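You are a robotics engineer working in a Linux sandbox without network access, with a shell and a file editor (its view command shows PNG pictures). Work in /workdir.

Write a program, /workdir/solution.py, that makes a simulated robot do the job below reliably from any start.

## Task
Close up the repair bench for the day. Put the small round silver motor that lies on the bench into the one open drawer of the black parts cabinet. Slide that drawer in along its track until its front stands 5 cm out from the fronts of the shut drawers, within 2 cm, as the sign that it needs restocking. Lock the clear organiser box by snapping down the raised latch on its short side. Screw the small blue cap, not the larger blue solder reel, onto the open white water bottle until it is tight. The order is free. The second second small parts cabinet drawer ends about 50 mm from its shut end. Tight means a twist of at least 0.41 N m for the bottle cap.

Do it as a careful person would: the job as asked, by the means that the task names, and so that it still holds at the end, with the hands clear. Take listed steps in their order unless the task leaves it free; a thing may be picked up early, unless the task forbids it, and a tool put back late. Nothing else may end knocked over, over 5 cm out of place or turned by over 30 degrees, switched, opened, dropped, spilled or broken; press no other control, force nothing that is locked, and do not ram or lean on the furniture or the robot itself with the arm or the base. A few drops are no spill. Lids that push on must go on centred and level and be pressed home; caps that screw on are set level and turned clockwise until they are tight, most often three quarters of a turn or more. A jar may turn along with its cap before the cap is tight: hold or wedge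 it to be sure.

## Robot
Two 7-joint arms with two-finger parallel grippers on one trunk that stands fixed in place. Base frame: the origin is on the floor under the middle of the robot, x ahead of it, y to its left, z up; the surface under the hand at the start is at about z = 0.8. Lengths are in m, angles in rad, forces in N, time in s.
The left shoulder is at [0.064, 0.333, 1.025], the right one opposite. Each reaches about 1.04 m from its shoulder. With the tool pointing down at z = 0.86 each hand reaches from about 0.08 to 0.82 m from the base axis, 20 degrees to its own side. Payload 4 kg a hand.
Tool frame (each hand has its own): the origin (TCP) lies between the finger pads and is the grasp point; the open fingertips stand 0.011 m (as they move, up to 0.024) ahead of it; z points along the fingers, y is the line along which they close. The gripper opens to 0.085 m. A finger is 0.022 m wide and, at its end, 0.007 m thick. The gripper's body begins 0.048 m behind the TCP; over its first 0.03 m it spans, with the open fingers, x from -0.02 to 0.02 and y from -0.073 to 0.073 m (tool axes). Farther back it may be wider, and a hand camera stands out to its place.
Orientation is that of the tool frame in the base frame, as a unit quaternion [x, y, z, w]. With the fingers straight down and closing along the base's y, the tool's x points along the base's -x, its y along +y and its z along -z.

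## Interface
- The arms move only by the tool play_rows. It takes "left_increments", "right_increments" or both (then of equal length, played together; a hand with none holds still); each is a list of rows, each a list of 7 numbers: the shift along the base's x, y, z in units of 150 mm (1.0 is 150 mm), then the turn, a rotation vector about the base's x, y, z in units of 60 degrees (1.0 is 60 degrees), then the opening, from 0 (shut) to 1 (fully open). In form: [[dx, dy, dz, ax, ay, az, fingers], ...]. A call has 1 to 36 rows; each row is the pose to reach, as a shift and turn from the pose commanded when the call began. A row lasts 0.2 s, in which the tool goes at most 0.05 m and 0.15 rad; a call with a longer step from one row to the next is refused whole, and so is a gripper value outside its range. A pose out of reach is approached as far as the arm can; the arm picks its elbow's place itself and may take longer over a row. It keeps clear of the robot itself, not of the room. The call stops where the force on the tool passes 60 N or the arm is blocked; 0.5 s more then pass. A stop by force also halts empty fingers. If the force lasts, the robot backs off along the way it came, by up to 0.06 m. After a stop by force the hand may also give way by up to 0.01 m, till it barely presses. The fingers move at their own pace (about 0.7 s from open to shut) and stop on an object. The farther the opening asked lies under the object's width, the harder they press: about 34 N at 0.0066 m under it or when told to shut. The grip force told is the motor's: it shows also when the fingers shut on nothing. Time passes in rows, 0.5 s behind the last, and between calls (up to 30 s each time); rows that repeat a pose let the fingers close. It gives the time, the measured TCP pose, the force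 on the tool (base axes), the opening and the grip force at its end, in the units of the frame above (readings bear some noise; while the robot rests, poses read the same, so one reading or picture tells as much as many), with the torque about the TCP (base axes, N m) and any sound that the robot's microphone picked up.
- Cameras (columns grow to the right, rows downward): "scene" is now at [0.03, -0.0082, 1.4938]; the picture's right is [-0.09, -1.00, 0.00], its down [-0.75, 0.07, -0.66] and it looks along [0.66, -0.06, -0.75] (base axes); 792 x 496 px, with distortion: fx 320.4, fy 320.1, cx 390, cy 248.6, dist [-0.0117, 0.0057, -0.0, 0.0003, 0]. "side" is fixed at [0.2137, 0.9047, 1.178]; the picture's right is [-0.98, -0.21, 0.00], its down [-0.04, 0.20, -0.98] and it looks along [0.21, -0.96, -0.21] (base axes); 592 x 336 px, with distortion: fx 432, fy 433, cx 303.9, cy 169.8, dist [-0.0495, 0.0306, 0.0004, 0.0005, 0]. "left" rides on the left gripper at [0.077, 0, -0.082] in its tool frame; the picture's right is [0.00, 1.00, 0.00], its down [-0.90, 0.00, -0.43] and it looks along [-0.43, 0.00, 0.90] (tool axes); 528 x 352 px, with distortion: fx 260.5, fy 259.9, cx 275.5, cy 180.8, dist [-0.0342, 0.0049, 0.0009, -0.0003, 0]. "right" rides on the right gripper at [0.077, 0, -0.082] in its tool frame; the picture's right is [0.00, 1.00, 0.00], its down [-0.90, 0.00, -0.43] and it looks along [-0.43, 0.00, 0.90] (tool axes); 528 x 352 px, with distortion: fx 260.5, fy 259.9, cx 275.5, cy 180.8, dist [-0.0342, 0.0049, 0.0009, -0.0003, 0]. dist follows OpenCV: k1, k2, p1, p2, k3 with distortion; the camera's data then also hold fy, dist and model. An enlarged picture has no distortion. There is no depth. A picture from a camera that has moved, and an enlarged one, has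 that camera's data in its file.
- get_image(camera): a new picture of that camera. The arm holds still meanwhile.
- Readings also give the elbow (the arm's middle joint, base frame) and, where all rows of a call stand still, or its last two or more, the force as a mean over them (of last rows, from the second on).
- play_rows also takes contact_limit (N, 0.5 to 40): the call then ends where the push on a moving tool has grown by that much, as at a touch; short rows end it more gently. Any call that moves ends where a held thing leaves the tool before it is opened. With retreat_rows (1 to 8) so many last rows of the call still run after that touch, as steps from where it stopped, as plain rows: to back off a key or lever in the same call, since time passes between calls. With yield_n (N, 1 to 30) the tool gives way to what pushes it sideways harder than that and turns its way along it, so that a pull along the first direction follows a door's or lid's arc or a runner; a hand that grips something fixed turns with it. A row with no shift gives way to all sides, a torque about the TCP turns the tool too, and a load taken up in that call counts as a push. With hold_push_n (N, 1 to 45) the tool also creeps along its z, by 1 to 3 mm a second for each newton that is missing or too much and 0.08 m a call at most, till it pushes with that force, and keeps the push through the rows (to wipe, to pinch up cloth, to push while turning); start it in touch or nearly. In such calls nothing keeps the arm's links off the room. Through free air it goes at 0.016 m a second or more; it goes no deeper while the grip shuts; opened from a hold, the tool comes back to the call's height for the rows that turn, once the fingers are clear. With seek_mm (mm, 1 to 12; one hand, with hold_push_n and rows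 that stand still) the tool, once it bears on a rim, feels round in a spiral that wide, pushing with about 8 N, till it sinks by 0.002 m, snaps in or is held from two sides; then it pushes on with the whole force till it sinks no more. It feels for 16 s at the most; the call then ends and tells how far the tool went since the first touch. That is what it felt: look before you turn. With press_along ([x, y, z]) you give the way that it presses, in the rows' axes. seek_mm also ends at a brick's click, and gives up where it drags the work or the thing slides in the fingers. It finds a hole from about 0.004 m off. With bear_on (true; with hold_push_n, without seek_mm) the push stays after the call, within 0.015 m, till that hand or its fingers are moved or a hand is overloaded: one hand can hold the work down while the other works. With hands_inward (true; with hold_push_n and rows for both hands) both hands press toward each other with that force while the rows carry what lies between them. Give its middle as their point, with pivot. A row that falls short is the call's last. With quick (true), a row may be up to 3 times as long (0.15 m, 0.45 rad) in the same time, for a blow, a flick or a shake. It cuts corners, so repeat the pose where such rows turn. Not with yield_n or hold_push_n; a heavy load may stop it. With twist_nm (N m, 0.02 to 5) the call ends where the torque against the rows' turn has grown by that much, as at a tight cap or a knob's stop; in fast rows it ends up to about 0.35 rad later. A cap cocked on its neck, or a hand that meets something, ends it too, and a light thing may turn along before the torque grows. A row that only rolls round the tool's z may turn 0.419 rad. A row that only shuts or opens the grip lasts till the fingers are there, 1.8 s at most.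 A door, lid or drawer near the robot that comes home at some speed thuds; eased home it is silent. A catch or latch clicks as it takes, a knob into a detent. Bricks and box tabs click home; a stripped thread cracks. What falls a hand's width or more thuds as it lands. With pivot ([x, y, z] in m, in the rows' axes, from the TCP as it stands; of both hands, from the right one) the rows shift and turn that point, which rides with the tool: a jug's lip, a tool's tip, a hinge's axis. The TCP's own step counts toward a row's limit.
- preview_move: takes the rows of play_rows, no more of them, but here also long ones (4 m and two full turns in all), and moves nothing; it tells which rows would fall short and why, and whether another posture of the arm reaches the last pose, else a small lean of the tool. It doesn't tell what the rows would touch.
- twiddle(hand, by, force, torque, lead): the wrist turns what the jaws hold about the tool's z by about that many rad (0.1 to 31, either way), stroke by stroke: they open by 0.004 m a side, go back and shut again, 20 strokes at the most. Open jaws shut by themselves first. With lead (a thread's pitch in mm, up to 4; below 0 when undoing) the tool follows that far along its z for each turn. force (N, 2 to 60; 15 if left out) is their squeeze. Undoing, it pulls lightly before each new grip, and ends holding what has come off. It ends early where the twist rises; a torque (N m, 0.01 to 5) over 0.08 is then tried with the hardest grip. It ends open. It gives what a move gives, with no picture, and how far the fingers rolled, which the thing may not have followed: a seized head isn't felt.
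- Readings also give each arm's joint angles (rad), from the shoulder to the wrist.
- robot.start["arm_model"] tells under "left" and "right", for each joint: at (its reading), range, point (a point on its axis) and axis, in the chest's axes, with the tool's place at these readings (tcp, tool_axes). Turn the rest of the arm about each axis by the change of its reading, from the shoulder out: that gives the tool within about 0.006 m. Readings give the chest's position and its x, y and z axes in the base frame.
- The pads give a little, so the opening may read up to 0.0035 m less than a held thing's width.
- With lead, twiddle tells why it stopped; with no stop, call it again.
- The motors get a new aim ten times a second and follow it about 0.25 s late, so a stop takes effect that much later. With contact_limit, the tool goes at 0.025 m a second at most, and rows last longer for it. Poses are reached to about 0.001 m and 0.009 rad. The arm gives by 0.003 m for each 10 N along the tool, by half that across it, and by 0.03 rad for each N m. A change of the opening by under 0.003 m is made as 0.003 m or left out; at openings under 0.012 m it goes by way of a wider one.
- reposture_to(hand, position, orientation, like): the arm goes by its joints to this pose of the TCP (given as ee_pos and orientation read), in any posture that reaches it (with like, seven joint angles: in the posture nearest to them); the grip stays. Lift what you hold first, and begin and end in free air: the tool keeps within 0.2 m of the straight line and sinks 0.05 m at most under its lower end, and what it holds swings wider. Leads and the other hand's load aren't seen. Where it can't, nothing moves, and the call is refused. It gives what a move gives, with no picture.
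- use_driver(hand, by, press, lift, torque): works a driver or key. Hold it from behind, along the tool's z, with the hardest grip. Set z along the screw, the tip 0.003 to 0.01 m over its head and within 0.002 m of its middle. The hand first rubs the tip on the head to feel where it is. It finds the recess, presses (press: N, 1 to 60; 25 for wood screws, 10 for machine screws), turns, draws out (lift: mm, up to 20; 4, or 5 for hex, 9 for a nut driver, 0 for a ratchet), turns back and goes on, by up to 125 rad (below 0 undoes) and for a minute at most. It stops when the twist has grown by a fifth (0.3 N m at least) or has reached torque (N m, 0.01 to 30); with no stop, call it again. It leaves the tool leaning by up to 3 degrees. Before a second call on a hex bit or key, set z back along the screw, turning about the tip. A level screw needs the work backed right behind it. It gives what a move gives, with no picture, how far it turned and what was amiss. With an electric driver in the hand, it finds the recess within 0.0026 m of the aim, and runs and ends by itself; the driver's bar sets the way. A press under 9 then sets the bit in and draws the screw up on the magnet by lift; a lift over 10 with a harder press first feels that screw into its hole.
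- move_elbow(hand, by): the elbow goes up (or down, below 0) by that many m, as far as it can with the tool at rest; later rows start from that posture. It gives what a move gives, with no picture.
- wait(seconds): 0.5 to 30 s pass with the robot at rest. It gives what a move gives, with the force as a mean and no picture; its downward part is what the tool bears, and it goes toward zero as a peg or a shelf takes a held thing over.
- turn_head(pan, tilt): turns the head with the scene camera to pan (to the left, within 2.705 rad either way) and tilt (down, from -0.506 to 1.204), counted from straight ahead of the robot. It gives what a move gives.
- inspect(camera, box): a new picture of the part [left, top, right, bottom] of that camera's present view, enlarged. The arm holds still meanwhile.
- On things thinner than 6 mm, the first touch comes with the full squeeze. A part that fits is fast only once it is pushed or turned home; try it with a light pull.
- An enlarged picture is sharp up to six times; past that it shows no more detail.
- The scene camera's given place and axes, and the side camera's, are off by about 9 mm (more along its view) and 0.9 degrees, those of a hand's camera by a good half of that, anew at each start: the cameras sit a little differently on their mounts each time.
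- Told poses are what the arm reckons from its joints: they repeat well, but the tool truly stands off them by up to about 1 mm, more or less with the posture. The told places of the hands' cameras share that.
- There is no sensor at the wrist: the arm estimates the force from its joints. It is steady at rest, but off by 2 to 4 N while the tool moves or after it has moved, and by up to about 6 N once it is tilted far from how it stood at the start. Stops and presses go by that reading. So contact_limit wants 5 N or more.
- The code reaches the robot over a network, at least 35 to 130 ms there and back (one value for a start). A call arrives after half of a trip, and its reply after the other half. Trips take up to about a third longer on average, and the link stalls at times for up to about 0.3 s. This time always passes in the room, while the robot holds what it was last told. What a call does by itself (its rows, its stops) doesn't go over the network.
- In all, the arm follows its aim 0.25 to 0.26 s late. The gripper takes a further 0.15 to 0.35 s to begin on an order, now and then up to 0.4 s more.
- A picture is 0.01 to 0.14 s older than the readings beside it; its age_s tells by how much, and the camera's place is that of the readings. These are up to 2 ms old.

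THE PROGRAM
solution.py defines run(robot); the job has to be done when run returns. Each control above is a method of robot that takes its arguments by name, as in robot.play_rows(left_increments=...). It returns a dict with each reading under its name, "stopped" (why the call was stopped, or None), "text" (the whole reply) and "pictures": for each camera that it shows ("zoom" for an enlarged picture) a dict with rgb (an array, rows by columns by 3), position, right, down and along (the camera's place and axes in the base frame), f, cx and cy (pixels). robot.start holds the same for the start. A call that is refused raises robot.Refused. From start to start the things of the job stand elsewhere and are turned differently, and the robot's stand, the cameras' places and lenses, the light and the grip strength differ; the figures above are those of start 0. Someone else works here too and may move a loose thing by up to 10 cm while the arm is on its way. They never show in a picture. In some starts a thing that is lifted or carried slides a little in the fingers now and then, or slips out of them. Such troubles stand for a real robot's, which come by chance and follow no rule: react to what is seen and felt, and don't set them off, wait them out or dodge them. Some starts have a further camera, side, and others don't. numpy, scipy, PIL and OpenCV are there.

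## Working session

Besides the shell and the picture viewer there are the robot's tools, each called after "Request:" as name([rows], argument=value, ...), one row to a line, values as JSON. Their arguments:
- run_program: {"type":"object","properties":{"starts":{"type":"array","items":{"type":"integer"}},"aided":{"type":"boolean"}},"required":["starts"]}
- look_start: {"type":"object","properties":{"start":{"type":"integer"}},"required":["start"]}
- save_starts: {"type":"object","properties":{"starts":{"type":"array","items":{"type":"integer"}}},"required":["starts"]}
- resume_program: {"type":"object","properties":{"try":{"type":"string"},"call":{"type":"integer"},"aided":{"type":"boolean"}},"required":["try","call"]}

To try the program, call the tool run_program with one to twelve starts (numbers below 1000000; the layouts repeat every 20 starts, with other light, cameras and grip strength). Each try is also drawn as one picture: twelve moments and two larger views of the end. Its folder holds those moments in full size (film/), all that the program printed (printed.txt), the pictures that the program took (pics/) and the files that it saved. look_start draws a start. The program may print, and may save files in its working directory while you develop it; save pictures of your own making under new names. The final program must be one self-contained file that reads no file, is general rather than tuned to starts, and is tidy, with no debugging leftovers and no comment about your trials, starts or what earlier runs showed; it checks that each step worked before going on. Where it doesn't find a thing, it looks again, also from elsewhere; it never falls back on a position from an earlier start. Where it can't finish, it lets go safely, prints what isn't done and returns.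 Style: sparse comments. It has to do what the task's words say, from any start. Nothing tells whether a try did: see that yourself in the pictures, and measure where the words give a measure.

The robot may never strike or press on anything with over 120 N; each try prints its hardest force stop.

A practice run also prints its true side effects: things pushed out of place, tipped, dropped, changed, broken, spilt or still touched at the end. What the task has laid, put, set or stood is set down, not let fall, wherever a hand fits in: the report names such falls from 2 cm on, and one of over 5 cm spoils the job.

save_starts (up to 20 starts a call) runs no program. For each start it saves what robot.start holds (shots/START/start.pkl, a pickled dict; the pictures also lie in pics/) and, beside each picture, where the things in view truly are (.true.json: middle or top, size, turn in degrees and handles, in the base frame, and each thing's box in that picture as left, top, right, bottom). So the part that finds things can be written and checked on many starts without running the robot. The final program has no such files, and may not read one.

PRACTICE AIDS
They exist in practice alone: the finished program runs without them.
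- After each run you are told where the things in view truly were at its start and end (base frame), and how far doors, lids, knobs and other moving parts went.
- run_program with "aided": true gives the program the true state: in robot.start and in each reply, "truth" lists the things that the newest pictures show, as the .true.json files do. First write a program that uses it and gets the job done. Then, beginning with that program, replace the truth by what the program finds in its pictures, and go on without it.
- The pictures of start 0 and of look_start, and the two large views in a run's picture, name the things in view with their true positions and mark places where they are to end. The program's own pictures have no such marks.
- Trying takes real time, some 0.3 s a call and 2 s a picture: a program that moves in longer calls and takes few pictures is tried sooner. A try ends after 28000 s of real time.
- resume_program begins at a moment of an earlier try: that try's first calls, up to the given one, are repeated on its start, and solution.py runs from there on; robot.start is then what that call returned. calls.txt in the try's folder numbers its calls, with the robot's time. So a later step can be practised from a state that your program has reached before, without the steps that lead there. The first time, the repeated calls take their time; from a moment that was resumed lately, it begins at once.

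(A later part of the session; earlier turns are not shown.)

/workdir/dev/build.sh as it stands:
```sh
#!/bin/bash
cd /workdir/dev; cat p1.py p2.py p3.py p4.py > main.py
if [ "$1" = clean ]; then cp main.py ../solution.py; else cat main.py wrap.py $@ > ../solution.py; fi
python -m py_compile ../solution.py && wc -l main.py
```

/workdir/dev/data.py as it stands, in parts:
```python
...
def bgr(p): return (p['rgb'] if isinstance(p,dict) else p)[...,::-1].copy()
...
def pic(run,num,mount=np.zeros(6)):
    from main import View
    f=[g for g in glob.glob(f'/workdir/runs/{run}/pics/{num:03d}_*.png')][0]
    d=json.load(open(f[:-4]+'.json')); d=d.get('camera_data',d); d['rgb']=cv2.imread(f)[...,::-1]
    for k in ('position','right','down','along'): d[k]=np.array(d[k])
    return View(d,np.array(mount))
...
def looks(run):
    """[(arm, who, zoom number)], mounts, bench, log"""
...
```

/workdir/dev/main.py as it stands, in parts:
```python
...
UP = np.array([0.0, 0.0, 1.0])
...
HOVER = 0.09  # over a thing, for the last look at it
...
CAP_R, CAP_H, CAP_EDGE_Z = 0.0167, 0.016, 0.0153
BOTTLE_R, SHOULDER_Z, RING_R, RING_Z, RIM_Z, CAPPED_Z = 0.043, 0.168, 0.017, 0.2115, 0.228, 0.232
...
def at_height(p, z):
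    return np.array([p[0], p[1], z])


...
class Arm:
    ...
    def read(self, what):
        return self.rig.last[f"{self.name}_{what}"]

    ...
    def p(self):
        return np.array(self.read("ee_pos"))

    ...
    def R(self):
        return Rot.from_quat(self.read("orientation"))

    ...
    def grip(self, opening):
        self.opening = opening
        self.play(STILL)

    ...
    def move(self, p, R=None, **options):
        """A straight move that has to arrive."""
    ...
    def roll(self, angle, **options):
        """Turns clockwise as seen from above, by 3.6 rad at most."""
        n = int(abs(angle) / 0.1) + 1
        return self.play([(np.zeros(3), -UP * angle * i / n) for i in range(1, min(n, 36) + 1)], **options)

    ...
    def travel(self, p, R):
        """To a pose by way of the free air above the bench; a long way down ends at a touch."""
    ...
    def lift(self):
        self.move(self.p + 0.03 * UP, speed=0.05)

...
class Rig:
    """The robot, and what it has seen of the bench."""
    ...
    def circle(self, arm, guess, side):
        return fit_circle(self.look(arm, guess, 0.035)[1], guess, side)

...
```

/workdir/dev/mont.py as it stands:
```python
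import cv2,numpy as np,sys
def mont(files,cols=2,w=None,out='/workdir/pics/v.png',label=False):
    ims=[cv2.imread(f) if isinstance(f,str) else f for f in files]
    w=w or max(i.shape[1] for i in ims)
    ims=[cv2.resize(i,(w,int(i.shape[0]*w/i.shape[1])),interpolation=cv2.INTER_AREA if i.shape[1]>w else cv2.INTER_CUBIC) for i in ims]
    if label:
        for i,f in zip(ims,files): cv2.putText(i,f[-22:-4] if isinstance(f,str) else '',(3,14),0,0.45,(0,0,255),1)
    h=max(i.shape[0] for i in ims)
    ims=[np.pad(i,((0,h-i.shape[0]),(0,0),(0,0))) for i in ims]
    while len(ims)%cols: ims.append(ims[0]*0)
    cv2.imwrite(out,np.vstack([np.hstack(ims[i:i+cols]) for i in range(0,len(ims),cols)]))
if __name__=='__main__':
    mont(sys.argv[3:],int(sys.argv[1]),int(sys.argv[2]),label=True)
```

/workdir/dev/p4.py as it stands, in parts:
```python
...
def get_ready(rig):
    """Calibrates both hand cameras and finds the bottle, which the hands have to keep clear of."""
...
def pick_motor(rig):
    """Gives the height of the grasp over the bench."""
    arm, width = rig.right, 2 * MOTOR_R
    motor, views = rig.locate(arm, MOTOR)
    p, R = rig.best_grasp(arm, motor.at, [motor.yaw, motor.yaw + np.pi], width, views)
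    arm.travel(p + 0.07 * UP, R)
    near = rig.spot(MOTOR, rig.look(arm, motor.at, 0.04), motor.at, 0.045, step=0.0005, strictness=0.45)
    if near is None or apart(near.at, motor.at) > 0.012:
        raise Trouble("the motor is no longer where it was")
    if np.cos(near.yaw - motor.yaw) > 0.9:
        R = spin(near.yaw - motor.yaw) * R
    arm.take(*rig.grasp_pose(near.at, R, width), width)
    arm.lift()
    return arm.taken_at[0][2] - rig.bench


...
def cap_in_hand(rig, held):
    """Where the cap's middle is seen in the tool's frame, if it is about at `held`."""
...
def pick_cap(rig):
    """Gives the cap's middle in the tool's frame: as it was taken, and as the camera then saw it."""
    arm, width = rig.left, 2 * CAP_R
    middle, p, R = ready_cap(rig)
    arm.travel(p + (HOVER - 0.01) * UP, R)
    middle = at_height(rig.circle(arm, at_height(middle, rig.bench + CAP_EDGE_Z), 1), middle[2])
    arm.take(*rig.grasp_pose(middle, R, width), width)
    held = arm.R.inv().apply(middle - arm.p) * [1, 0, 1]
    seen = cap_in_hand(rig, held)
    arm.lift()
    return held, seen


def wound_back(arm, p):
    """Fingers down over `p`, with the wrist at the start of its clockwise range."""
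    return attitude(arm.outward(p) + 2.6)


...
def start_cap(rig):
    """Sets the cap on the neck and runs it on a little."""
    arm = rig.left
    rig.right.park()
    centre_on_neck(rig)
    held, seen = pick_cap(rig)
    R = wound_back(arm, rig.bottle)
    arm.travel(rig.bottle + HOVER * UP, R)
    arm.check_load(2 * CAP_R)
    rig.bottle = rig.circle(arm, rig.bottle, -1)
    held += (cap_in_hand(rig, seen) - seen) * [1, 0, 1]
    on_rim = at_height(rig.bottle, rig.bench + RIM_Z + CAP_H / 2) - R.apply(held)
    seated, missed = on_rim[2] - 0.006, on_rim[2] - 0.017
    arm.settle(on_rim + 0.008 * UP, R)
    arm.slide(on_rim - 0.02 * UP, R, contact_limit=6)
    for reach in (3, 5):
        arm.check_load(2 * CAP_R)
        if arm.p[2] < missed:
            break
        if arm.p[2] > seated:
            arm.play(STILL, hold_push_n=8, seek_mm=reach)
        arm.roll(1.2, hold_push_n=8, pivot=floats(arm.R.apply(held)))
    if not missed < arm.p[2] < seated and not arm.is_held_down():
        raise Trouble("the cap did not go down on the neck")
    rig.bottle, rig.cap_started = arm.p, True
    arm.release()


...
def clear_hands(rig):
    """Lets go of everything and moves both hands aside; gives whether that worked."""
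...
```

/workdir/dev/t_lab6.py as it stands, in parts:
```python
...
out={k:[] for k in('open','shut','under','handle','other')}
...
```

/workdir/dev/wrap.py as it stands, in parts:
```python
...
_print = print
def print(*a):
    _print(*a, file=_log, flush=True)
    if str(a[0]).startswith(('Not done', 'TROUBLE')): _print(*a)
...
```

```bash
cd /workdir/dev && grep -h "cap_in_hand \[" ../runs/03[235]*/log.txt | awk 'NR%2==0' | sed 's/.*moved//' | tr '\n' ' '; echo; sed -n '/STEP cap/,$p' ../runs/035_start116/log.txt | grep -E "play_ l|fit_c|in_hand \[" | cut -c1-150 | sed -n '5,14p'; cat > t_cih.py <<'EOF'
from data import *
import main as M
ims=[]
for run in sys.argv[1:]:
    L,mounts,bench,log=looks(run)
    names=sorted((int(p.split('/')[-1].split('_')[0]),p.split('_')[-1][:-4]) for p in glob.glob(f'/workdir/runs/{run}/pics/*.png'))
    pairs=[b[0] for a,b,c in zip(names,names[1:],names[2:]+[(0,'')]) if a[1] in('right','left') and b[1]=='zoom' and c[1]!='zoom']
    who=re.findall(r'look (\w+) (\w+) t=',log)
    ns=[n for (a,w),n in zip(who,pairs) if w=='cap_in_hand']
    for n in (ns[0],ns[1],ns[1]-2): ims.append(bgr(pic(run,n).rgb))
mont(ims,3,528)
EOF
timeout 100 python t_cih.py 035_start112 035_start116
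```

```text
 [1.6463 0.1304 0.4366]  [1.4614 0.6509 0.4136]  [-1.9021 -1.0607 -5.6836]  [ 1.2197 -0.2323 -0.2682]  [0.4764 0.4545 0.5968]  [ 0.3777 -0.5364  1.032 ]  [-1.6204 -0.5967  0.5511]  [ 0.8174 -0.3384  0.1402]  [ 1.2438 -0.3253  0.3686]  [0.7452 0.6655 0.0563]  [1.2867 1.0646 0.1855]  [ 0.4195 -0.9841  0.3125]  [0.3851 1.3314 0.2812]  [ 1.4194 -0.6891  0.2507]  [-0.111   0.8707  0.2051]  [-1.6502  1.1163 -0.1311]  [-1.6841  0.9416  0.3639]  [ 1.5229 -0.2719  0.2238]  [-0.1052 -1.121   4.9886]  [ 1.0787 -0.1257  0.9978]  [-1.2122  0.675  -0.1946]  [-1.2555  0.751   0.5258]  [-1.3982  0.0213 -0.0218]  [-0.2393  0.9053 -0.0535] 
   t=456 play_ l {'contact_limit': 10} p=[ 0.3184 -0.0387  0.8265] w=0.0499 F=[2.3, -1.9, 1.0] Tz=0.08 q7=-0.988  
   cap_in_hand [ 0.6312 -0.3251 17.7311] moved [ 0.5179 -0.3251 -0.5828]
   fit_circle [0.4265 0.0962 1.012 ] guess [0.4284 0.0981 1.012 ]
   cap_in_hand [ 1.7099 -0.4507 18.7289] moved [ 1.0787 -0.1257  0.9978]
   t=476 play_ l {'contact_limit': 6} p=[0.4263 0.0951 1.0545] w=0.0336 F=[0.8, -0.5, 0.8] Tz=0.08 q7=-2.594  stopped in row 1 (left hand): the force 
   t=489 play_ l {'hold_push_n': 8, 'seek_mm': 3} p=[0.4276 0.0945 1.0452] w=0.0336 F=[1.5, -1.0, -0.1] Tz=0.12 q7=-2.595  stopped in row 3 (left hand
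   t=492 play_ l {'hold_push_n': 8} p=[0.4266 0.0947 1.0443] w=0.0336 F=[1.8, -1.0, 8.1] Tz=0.0 q7=-1.473  
   t=495 play_ l {'hold_push_n': 8} p=[0.4262 0.0958 1.0435] w=0.0336 F=[-0.2, 0.0, 5.4] Tz=0.15 q7=-0.354  
   fit_circle [0.4255 0.0965 1.0325] guess [0.4262 0.0968 1.0325]
   fit_circle [0.426  0.096  1.0325] guess [0.4255 0.0965 1.0325]Traceback (most recent call last):
  File "/workdir/dev/t_cih.py", line 10, in <module>
    for n in (ns[0],ns[1],ns[1]-2): ims.append(bgr(pic(run,n).rgb))
                                                   ~~~^^^^^^^
  File "/workdir/dev/data.py", line 15, in pic
    f=[g for g in glob.glob(f'/workdir/runs/{run}/pics/{num:03d}_*.png')][0]
      ~~~~~~~~~~~~~~~~~~~~~~~~~~~~~~~~~~~~~~~~~~~~~~~~~~~~~~~~~~~~~~~~~~~^^^
IndexError: list index out of range
```

View /workdir/pics/v.png

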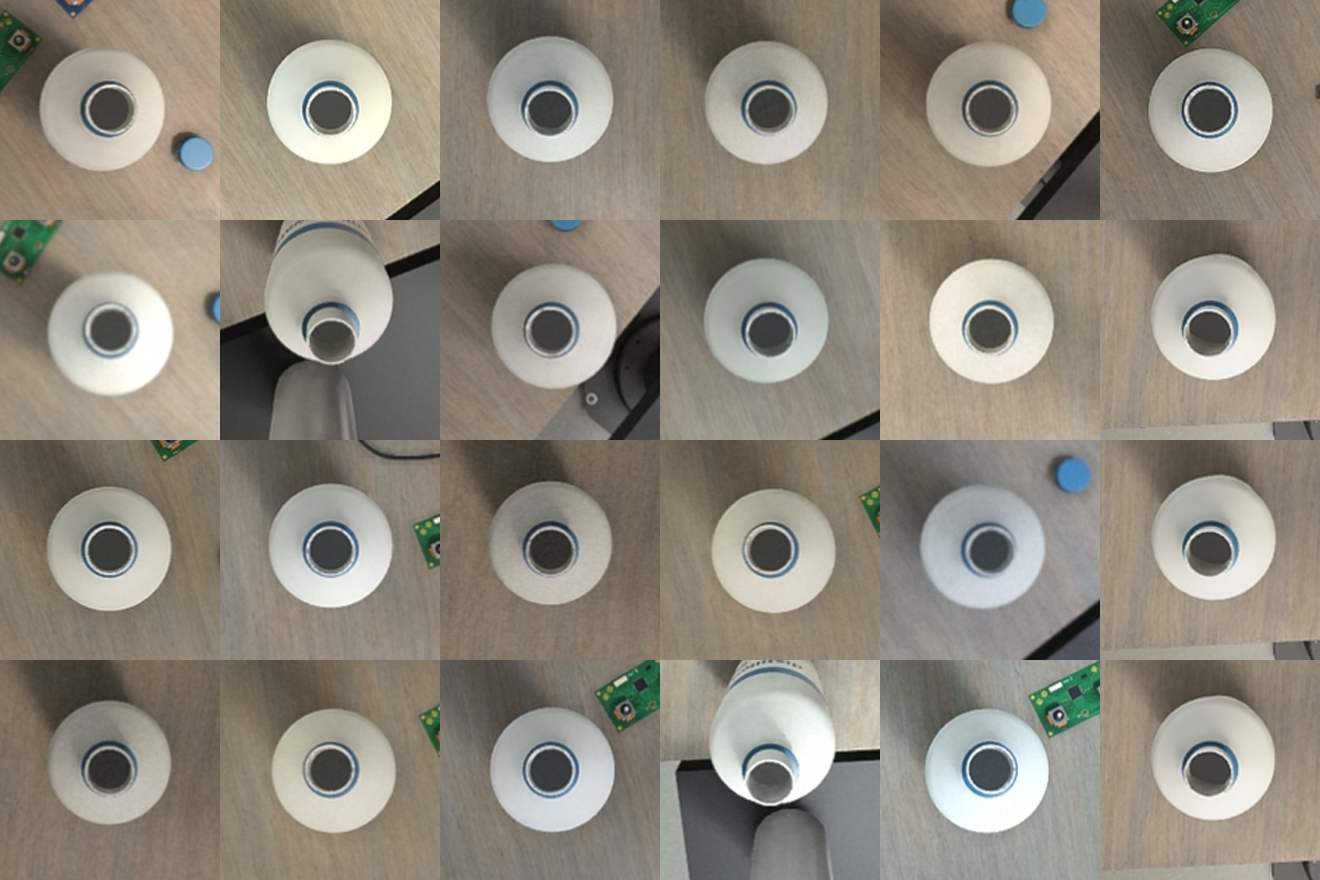

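```bash
cd /workdir/dev && sed -i 's/    for n in (ns\[0\],ns\[1\],ns\[1\]-2)/    for n in (ns[0],ns[1],pairs[pairs.index(ns[1])-1])/' t_cih.py && timeout 100 python t_cih.py 035_start112 035_start116 035_start111 && grep -H "cap_in_hand \[" ../runs/035*/log.txt | sed 's/.*start//; s/.log.txt: *cap_in_hand//; s/moved.*//' | paste - - 
```

```text
108 [-1.8711 -1.0767 20.5178] 	108 [-1.486   0.2547 20.799 ] 
109 [-0.4304  0.3928 20.0342] 	109 [ 0.989  -0.2964 20.2849] 
110 [-0.4116 -0.4295 18.7312] 	110 [-0.5226  0.4411 18.9363] 
111 [ 0.4463 -0.3204 17.6384] 	111 [-1.2039  0.796  17.5073] 
112 [ 0.6711 -0.2847 17.2618] 	112 [-1.013   0.6569 17.6257] 
113 [-0.0789 -0.5114 18.9514] 	113 [ 1.444  -0.7833 19.1752] 
114 [ 0.2977  0.6359 18.7455] 	114 [ 0.1925 -0.4851 23.7341] 
116 [ 0.6312 -0.3251 17.7311] 	116 [ 1.7099 -0.4507 18.7289] 
117 [-0.1863  0.0799 18.5266] 	117 [-1.3985  0.7549 18.332 ] 
118 [ 0.5964  0.0466 17.9766] 	118 [-0.6591  0.7976 18.5024] 
119 [-0.3723  0.6021 17.5448] 	119 [-1.7705  0.6233 17.523 ] 
124 [-0.914  -0.5389 19.7345] 	124 [-1.1534  0.3664 19.681 ] 
```

View /workdir/pics/v.png

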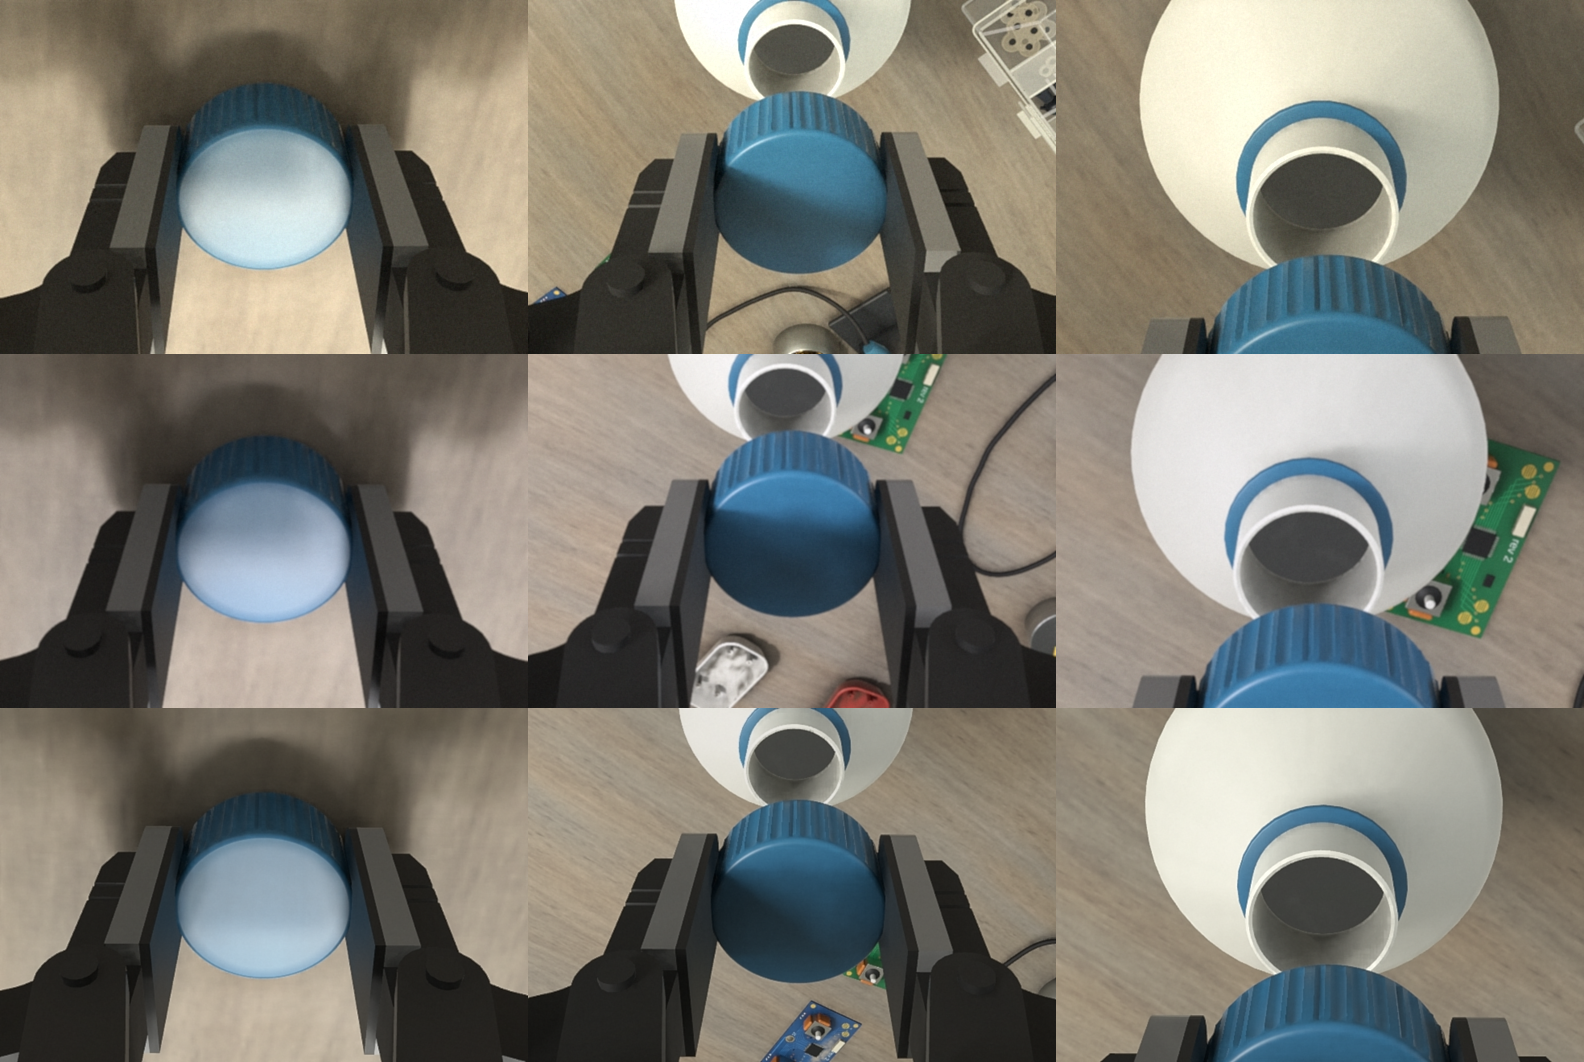

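```bash
cd /workdir/dev && cat > t_cih2.py <<'EOF'
from data import *
import main as M
for f in sorted(glob.glob('/workdir/runs/03[35]*/log.txt')):
    run=f.split('/')[-2]
    L,mounts,bench,log=looks(run)
    names=sorted((int(p.split('/')[-1].split('_')[0]),p.split('_')[-1][:-4]) for p in glob.glob(f'/workdir/runs/{run}/pics/*.png'))
    pairs=[(a[0],b[0]) for a,b,c in zip(names,names[1:],names[2:]+[(0,'')]) if a[1] in('right','left') and b[1]=='zoom' and c[1]!='zoom']
    who=re.findall(r'look (\w+) (\w+) t=',log)
    ns=[n for (a,w),n in zip(who,pairs) if w=='cap_in_hand'][-2:]
    A,B=(pic(run,n[1]) for n in ns)
    def dark(v):
        g=cv2.cvtColor(v.rgb,cv2.COLOR_RGB2GRAY).astype(np.float32); g=np.log(cv2.GaussianBlur(g,None,1.5)+10)
        return np.hypot(cv2.Sobel(g,-1,1,0),cv2.Sobel(g,-1,0,1))
    a,b=dark(A),dark(B); out=[]
    for x0,x1 in((25,175),(355,505)):
        r=cv2.matchTemplate(b,a[190:325,x0:x1],cv2.TM_CCOEFF_NORMED)[165:215,x0-20:x0+21]
        i,j=np.unravel_index(r.argmax(),r.shape); sh=np.array([j-20,i-25])-(B.K[:2,2]-A.K[:2,2])
        out.append(sh/A.K[0,0]*115)
    mv=np.array(re.findall(r'cap_in_hand .* moved \[(.*?)\]',log)[-1].split(),float)
    print(run[4:],'fingers right/down mm',out[0],out[1],' cap right/down',np.array([mv[1],-0.9*mv[0]-0.43*mv[2]]))
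EOF
timeout 200 python t_cih2.py
```

```text
start102 fingers right/down mm [ 0.12 -0.28] [-0.08 -0.08]  cap right/down [-0.6   1.22]
start103 fingers right/down mm [ 0.06 -0.08] [0.06 0.12]  cap right/down [-0.34 -0.8 ]
start105 fingers right/down mm [-0.18  0.26] [0.18 0.07]  cap right/down [-0.33 -1.28]
start106 fingers right/down mm [-0.56  0.67] [0.64 0.67]  cap right/down [ 0.67 -0.69]
start107 fingers right/down mm [-0.38  0.27] [0.19 0.08]  cap right/down [ 1.06 -1.24]
start95 fingers right/down mm [-0.27  0.25] [0.12 0.25]  cap right/down [-0.98 -0.51]
start108 fingers right/down mm [-0.91  0.86] [0.58 0.86]  cap right/down [ 1.33 -0.47]
start109 fingers right/down mm [-0.57  0.68] [0.38 0.49]  cap right/down [-0.69 -1.39]
start110 fingers right/down mm [-0.21  0.11] [0.17 0.11]  cap right/down [0.87 0.01]
start111 fingers right/down mm [ 0.33 -0.29] [-0.4  -0.47]  cap right/down [1.12 1.54]
start112 fingers right/down mm [ 0.4  -0.62] [-0.65 -0.62]  cap right/down [0.94 1.36]
start113 fingers right/down mm [-0.29  0.27] [0.22 0.1 ]  cap right/down [-0.27 -1.47]
start114 fingers right/down mm [-0.14  0.22] [0.03 0.05]  cap right/down [-1.12 -2.05]
start116 fingers right/down mm [0.02 0.02] [ 0.02 -0.16]  cap right/down [-0.13 -1.4 ]
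start117 fingers right/down mm [ 0.11 -0.13] [ 0.11 -0.13]  cap right/down [0.68 1.17]
start118 fingers right/down mm [ 0.42 -0.47] [-0.42 -0.64]  cap right/down [0.75 0.9 ]
start119 fingers right/down mm [ 0.27 -0.16] [-0.27 -0.35]  cap right/down [0.02 1.27]
start124 fingers right/down mm [-0.32  0.22] [0.22 0.22]  cap right/down [0.91 0.24]
```

```bash
cd /workdir/dev && cat > t_cih3.py <<'EOF'
from data import *
import main as M
for f in sorted(glob.glob('/workdir/runs/035*/log.txt')):
    run=f.split('/')[-2]
    L,mounts,bench,log=looks(run)
    names=sorted((int(p.split('/')[-1].split('_')[0]),p.split('_')[-1][:-4]) for p in glob.glob(f'/workdir/runs/{run}/pics/*.png'))
    pairs=[(a[0],b[0]) for a,b,c in zip(names,names[1:],names[2:]+[(0,'')]) if a[1] in('right','left') and b[1]=='zoom' and c[1]!='zoom']
    who=re.findall(r'look (\w+) (\w+) t=',log)
    ns=[n for (a,w),n in zip(who,pairs) if w=='cap_in_hand'][-2:]
    ps=[np.array(x.split(),float) for x in re.findall(r'wait l \{\} p=\[(.*?)\].*\n *look left cap_in_hand',log)][-2:]
    V=[pic(run,n[1]) for n in ns]; W=[pic(run,n[0]) for n in ns]
    d=[v.R.T@(p-v.pos)*1000 for v,p in zip(V,ps)]
    w=[v.R.T@(p-v.pos)*1000 for v,p in zip(W,ps)]
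    mv=np.array(re.findall(r'cap_in_hand .* moved \[(.*?)\]',log)[-1].split(),float)
    print(run[9:],d[0],d[1],'diff',d[0]-d[1],'whole-zoom',w[1]-d[1],' cap',np.array([mv[1],-0.9*mv[0]-0.43*mv[2]]))
EOF
timeout 200 python t_cih3.py
```

```text
108 [  0.8   34.59 105.9 ] [ -0.51  35.11 106.36] diff [ 1.31 -0.52 -0.46] whole-zoom [0. 0. 0.]  cap [ 1.33 -0.47]
109 [ -0.45  34.16 105.49] [  0.03  35.59 106.13] diff [-0.49 -1.43 -0.64] whole-zoom [ 0.  0. -0.]  cap [-0.69 -1.39]
110 [  0.34  34.72 106.17] [ -0.49  34.75 106.15] diff [ 0.83 -0.03  0.02] whole-zoom [0. 0. 0.]  cap [0.87 0.01]
111 [  0.27  35.65 106.07] [ -0.79  34.25 105.72] diff [1.06 1.4  0.35] whole-zoom [ 0.  0. -0.]  cap [1.12 1.54]
112 [  0.55  35.48 106.23] [ -0.45  34.13 105.62] diff [1.   1.35 0.62] whole-zoom [ 0.01 -0.    0.  ]  cap [0.94 1.36]
113 [  0.17  34.19 104.68] [  0.46  35.71 105.57] diff [-0.28 -1.52 -0.88] whole-zoom [-0.01  0.   -0.  ]  cap [-0.27 -1.47]
114 [ -0.69  34.11 105.59] [  0.43  34.47 105.59] diff [-1.12 -0.35  0.  ] whole-zoom [ 0. -0.  0.]  cap [-1.12 -2.05]
116 [  0.3   34.   105.76] [  0.47  35.42 105.99] diff [-0.18 -1.42 -0.23] whole-zoom [0. 0. 0.]  cap [-0.13 -1.4 ]
117 [  0.18  35.38 106.07] [ -0.48  34.3  106.1 ] diff [ 0.66  1.08 -0.03] whole-zoom [ 0.  0. -0.]  cap [0.68 1.17]
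118 [  0.02  35.49 106.21] [ -0.94  34.6  105.62] diff [0.96 0.89 0.58] whole-zoom [-0.    0.04 -0.09]  cap [0.75 0.9 ]
119 [ -0.61  35.22 105.99] [ -0.58  33.96 105.71] diff [-0.03  1.26  0.28] whole-zoom [0. 0. 0.]  cap [0.02 1.27]
124 [  0.66  35.04 106.24] [ -0.28  34.82 106.59] diff [ 0.94  0.22 -0.34] whole-zoom [0. 0. 0.]  cap [0.91 0.24]
```

```bash
cd /workdir/dev && python - <<'EOF'
s=open('p4.py').read()
s=s.replace('''    """Gives the cap's middle in the tool's frame: as it was taken, and as the camera then saw it."""''',
'''    """Gives where the camera sees the cap in the tool's frame, and the error of that sight along the pads."""''')
s=s.replace('''    arm.lift()
    return held, seen
''','''    arm.lift()
    return seen, (seen - held) * [1, 0, 1]
''')
s=s.replace('    held, seen = pick_cap(rig)\n','    seen, error = pick_cap(rig)\n')
s=s.replace('    held += (cap_in_hand(rig, seen) - seen) * [1, 0, 1]\n','    held = cap_in_hand(rig, seen) - error\n')
open('p4.py','w').write(s)
EOF
cat > x_turn.py <<'EOF'
def run(robot):
    rig = Rig(robot)
    get_ready(rig)
    start_cap(rig)
    _print([l[:125] for l in open("log.txt") if "play_ l {'contact_limit': 6" in l or "seek" in l or "cap_in_hand [" in l])
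    clear_hands(rig)
    if rig.bottle[1] > 0.2:
        arm = rig.left
        top = at_height(rig.bottle, rig.bench + CAPPED_Z)
        arm.travel(top + HOVER * UP, wound_back(arm, top))
        top = rig.circle(arm, top, 1)
        R = wound_back(arm, top)
        arm.grip(2 * CAP_R + 0.016)
        arm.move(top + 0.009 * UP, R, contact_limit=10)
        arm.grip(0)
        arm.roll(2.0); arm.roll(2.0)
        clear_hands(rig)
EOF
./build.sh x_turn.py
```

```text
1222 main.py
```

Request:
run_program(starts=[112,116], aided=true)

```text
start 112: the program ran to its end; ended at 235 s after 118 calls; force stops 0; side effects: none; picture: runs/036_start112/film.png
truly, at the start (base frame, m): rumble motor middle [0.26, -0.242, 0.81], turned -90.0 degrees; second second small parts cabinet drawer inside top [0.787, -0.282, 0.958], turned -90.0 degrees; second second small parts cabinet drawer middle [0.785, -0.282, 0.975], slid to 0.1248 (shut 0.0, open 0.125); organiser latch middle [0.597, 0.315, 0.845], turned to 80.0 degrees (shut 0.0, open 80.0); water bottle middle [0.392, 0.288, 0.914], turned 136.0 degrees; bottle cap middle [0.32, -0.04, 0.808], turned -90.0 degrees; spray bottle trigger middle [0.615, -0.438, 1.025], turned to -0.0 degrees (shut 0.0, open 20.0); circuit board middle [0.53, -0.09, 0.809], turned -90.0 degrees; rear cover middle [0.53, -0.23, 0.808], turned -101.0 degrees
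truly, at the end (base frame, m): rumble motor middle [0.26, -0.242, 0.81], turned -90.0 degrees; second second small parts cabinet drawer inside top [0.787, -0.282, 0.958], turned -90.0 degrees; second second small parts cabinet drawer middle [0.785, -0.282, 0.975], slid to 0.1248 (shut 0.0, open 0.125); organiser latch middle [0.597, 0.315, 0.845], turned to 80.0 degrees (shut 0.0, open 80.0); water bottle middle [0.394, 0.288, 0.914], turned -8.0 degrees; spray bottle trigger middle [0.615, -0.438, 1.025], turned to -0.0 degrees (shut 0.0, open 20.0); bottle cap middle [0.394, 0.288, 1.024], turned 42.0 degrees; spray bottle middle [0.615, -0.475, 0.935], turned -90.0 degrees; flex film bag middle [0.559, 0.482, 0.841], its own corners [[0.534, 0.519, 0.842], [0.538, 0.442, 0.837], [0.577, 0.452, 0.842], [0.586, 0.516, 0.841]], 100% lying open; compartment divider middle [0.54, 0.507, 0.821], turned -90.0 degrees; direction pad middle [0.527, 0.552, 0.806], turned -90.0 degrees; flex film bag middle [0.566, 0.473, 0.84], its own corners [[0.531, 0.524, 0.841], [0.534, 0.427, 0.835], [0.598, 0.424, 0.841], [0.602, 0.517, 0.837]], 100% lying open; repair ticket middle [0.5, -0.48, 0.8], turned -90.0 degrees; direction pad middle [0.544, 0.526, 0.806], turned -65.0 degrees; organiser lid middle [0.587, 0.447, 0.849], turned to -0.0 degrees (shut 0.0, open 185.0); tested stamp middle [0.5, -0.385, 0.838], turned 0.0 degrees
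truly, parts that move: second second small parts cabinet drawer slides from 0 (shut) to 125 (open) mm: 124.8 at the start, 124.8 to 124.8 on the way, 124.8 at the end; organiser latch turns from 0 (shut) to 80 (open) degrees: 80 at the start, 80 to 80 on the way, 80 at the end; spray bottle trigger turns from 0 (shut) to 20 (open) degrees: -0 at the start, -0 to -0 on the way, -0 at the end; organiser lid turns from 0 (shut) to 185 (open) degrees: -0 at the start, -0 to -0 on the way, -0 at the end; top second small parts cabinet drawer slides from 0 (shut) to 125 (open) mm: 0 at the start, 0 to 0 on the way, 0 at the end
['   cap_in_hand [ 0.3882 -0.4354 17.6218] moved [ 0.5415 -0.4354 -0.9333]\n', '   cap_in_hand [-0.7734  0.8231 18.042 ] moved [-1.1616  1.2585  0.4202]\n', "   t=178 play_ l {'contact_limit': 6} p=[0.3913 0.288  1.0449] w=0.0336 F=[-0.2, -0.2, 1.8] Tz=0.25 q7=-2.576  stopped in row"]

start 116: the program ran to its end; ended at 217 s after 107 calls; force stops 0; side effects: none; picture: runs/036_start116/film.png
truly, at the start (base frame, m): rumble motor middle [0.373, -0.02, 0.81], turned 58.0 degrees; second second small parts cabinet drawer middle [0.785, -0.282, 0.975], slid to 0.1248 (shut 0.0, open 0.125); organiser latch middle [0.597, 0.315, 0.845], turned to 80.0 degrees (shut 0.0, open 80.0); water bottle middle [0.428, 0.095, 0.914], turned -166.0 degrees; bottle cap middle [0.32, -0.04, 0.808], turned -90.0 degrees; spray bottle trigger middle [0.615, -0.438, 1.025], turned to -0.0 degrees (shut 0.0, open 20.0); circuit board middle [0.53, -0.09, 0.809], turned -90.0 degrees; rear cover middle [0.53, -0.23, 0.808], turned -101.0 degrees
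truly, at the end (base frame, m): rumble motor middle [0.373, -0.02, 0.81], turned 58.0 degrees; second second small parts cabinet drawer inside top [0.787, -0.282, 0.958], turned -90.0 degrees; second second small parts cabinet drawer middle [0.785, -0.282, 0.975], slid to 0.1248 (shut 0.0, open 0.125); organiser latch middle [0.597, 0.315, 0.845], turned to 80.0 degrees (shut 0.0, open 80.0); water bottle middle [0.428, 0.093, 0.914], turned -173.0 degrees; spray bottle trigger middle [0.615, -0.438, 1.025], turned to -0.0 degrees (shut 0.0, open 20.0); spray bottle middle [0.615, -0.475, 0.935], turned -90.0 degrees; flex film bag middle [0.559, 0.482, 0.841], its own corners [[0.534, 0.519, 0.842], [0.538, 0.442, 0.837], [0.577, 0.452, 0.842], [0.586, 0.516, 0.841]], 100% lying open; compartment divider middle [0.54, 0.507, 0.821], turned -90.0 degrees; direction pad middle [0.527, 0.552, 0.806], turned -90.0 degrees; flex film bag middle [0.566, 0.473, 0.84], its own corners [[0.531, 0.524, 0.841], [0.534, 0.427, 0.835], [0.598, 0.424, 0.841], [0.602, 0.517, 0.837]], 100% lying open; repair ticket middle [0.5, -0.48, 0.8], turned -90.0 degrees; direction pad middle [0.544, 0.526, 0.806], turned -65.0 degrees; organiser lid middle [0.587, 0.447, 0.849], turned to -0.0 degrees (shut 0.0, open 185.0); tested stamp middle [0.5, -0.385, 0.838], turned 0.0 degrees; compartment divider middle [0.54, 0.391, 0.821], turned -90.0 degrees
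truly, parts that move: second second small parts cabinet drawer slides from 0 (shut) to 125 (open) mm: 124.8 at the start, 124.8 to 124.8 on the way, 124.8 at the end; organiser latch turns from 0 (shut) to 80 (open) degrees: 80 at the start, 80 to 80 on the way, 80 at the end; spray bottle trigger turns from 0 (shut) to 20 (open) degrees: -0 at the start, -0 to -0 on the way, -0 at the end; organiser lid turns from 0 (shut) to 185 (open) degrees: -0 at the start, -0 to -0 on the way, -0 at the end; top second small parts cabinet drawer slides from 0 (shut) to 125 (open) mm: 0 at the start, 0 to 0 on the way, 0 at the end
['   cap_in_hand [ 0.8198 -0.5607 17.5721] moved [ 0.4483 -0.5607 -0.5889]\n', '   cap_in_hand [ 2.2385 -0.0012 18.3389] moved [1.4187 0.5595 0.7668]\n', "   t=182 play_ l {'contact_limit': 6} p=[0.4273 0.0945 1.0542] w=0.0336 F=[1.6, 0.3, -0.3] Tz=-0.01 q7=-2.585  stopped in row", "   t=200 play_ l {'hold_push_n': 8, 'seek_mm': 3} p=[0.4259 0.0947 1.045 ] w=0.0336 F=[0.6, -0.7, 6.6] Tz=0.04 q7=-2.557  \n"]
```

```bash
cd /workdir/dev && ./build.sh clean && cd .. && (python -m pyflakes solution.py 2>&1 | head -5); awk 'length > 120' solution.py | wc -l; grep -n -E "open\(|truth|print\(|pickle|json" solution.py; grep -n -B3 -A2 "^# ------" solution.py | head -60; md5sum solution.py; cp solution.py dev/final_1.py
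```

```text
1222 main.py
python3.13: No module named pyflakes
0
1210:    print(f"Not done: {what} ({reason}).")
1222:        print("Not done: moving the hands clear.")
48-    """The robot would not make a move."""
49-
50-
51:# ---------------------------------------------------------------- geometry
52-
53-def heading(angle):
--
117-    return target - R.apply(CAMERA_ALONG * distance + CAMERA_AT), R
118-
119-
120:# ---------------------------------------------------------------- cameras
121-
122-class View:
--
194-    return x[:6], x[6]
195-
196-
197:# ---------------------------------------------------------------- seeing
198-
199-def ramp(values, low, high):
--
452-    return Drawer(labels[out.argmax()], inward, out.max()) if out.max() > 0.015 else None
453-
454-
455:# ---------------------------------------------------------------- moving
456-
457-class Arm:
--
802-            return self.roomiest(arm, grasps(0.25, -0.25), width + 0.016)
803-
804-
805:# ---------------------------------------------------------------- the steps
806-
807-def get_ready(rig):
f92bc87968f127e8ea5fbf137977bea3  solution.py
```

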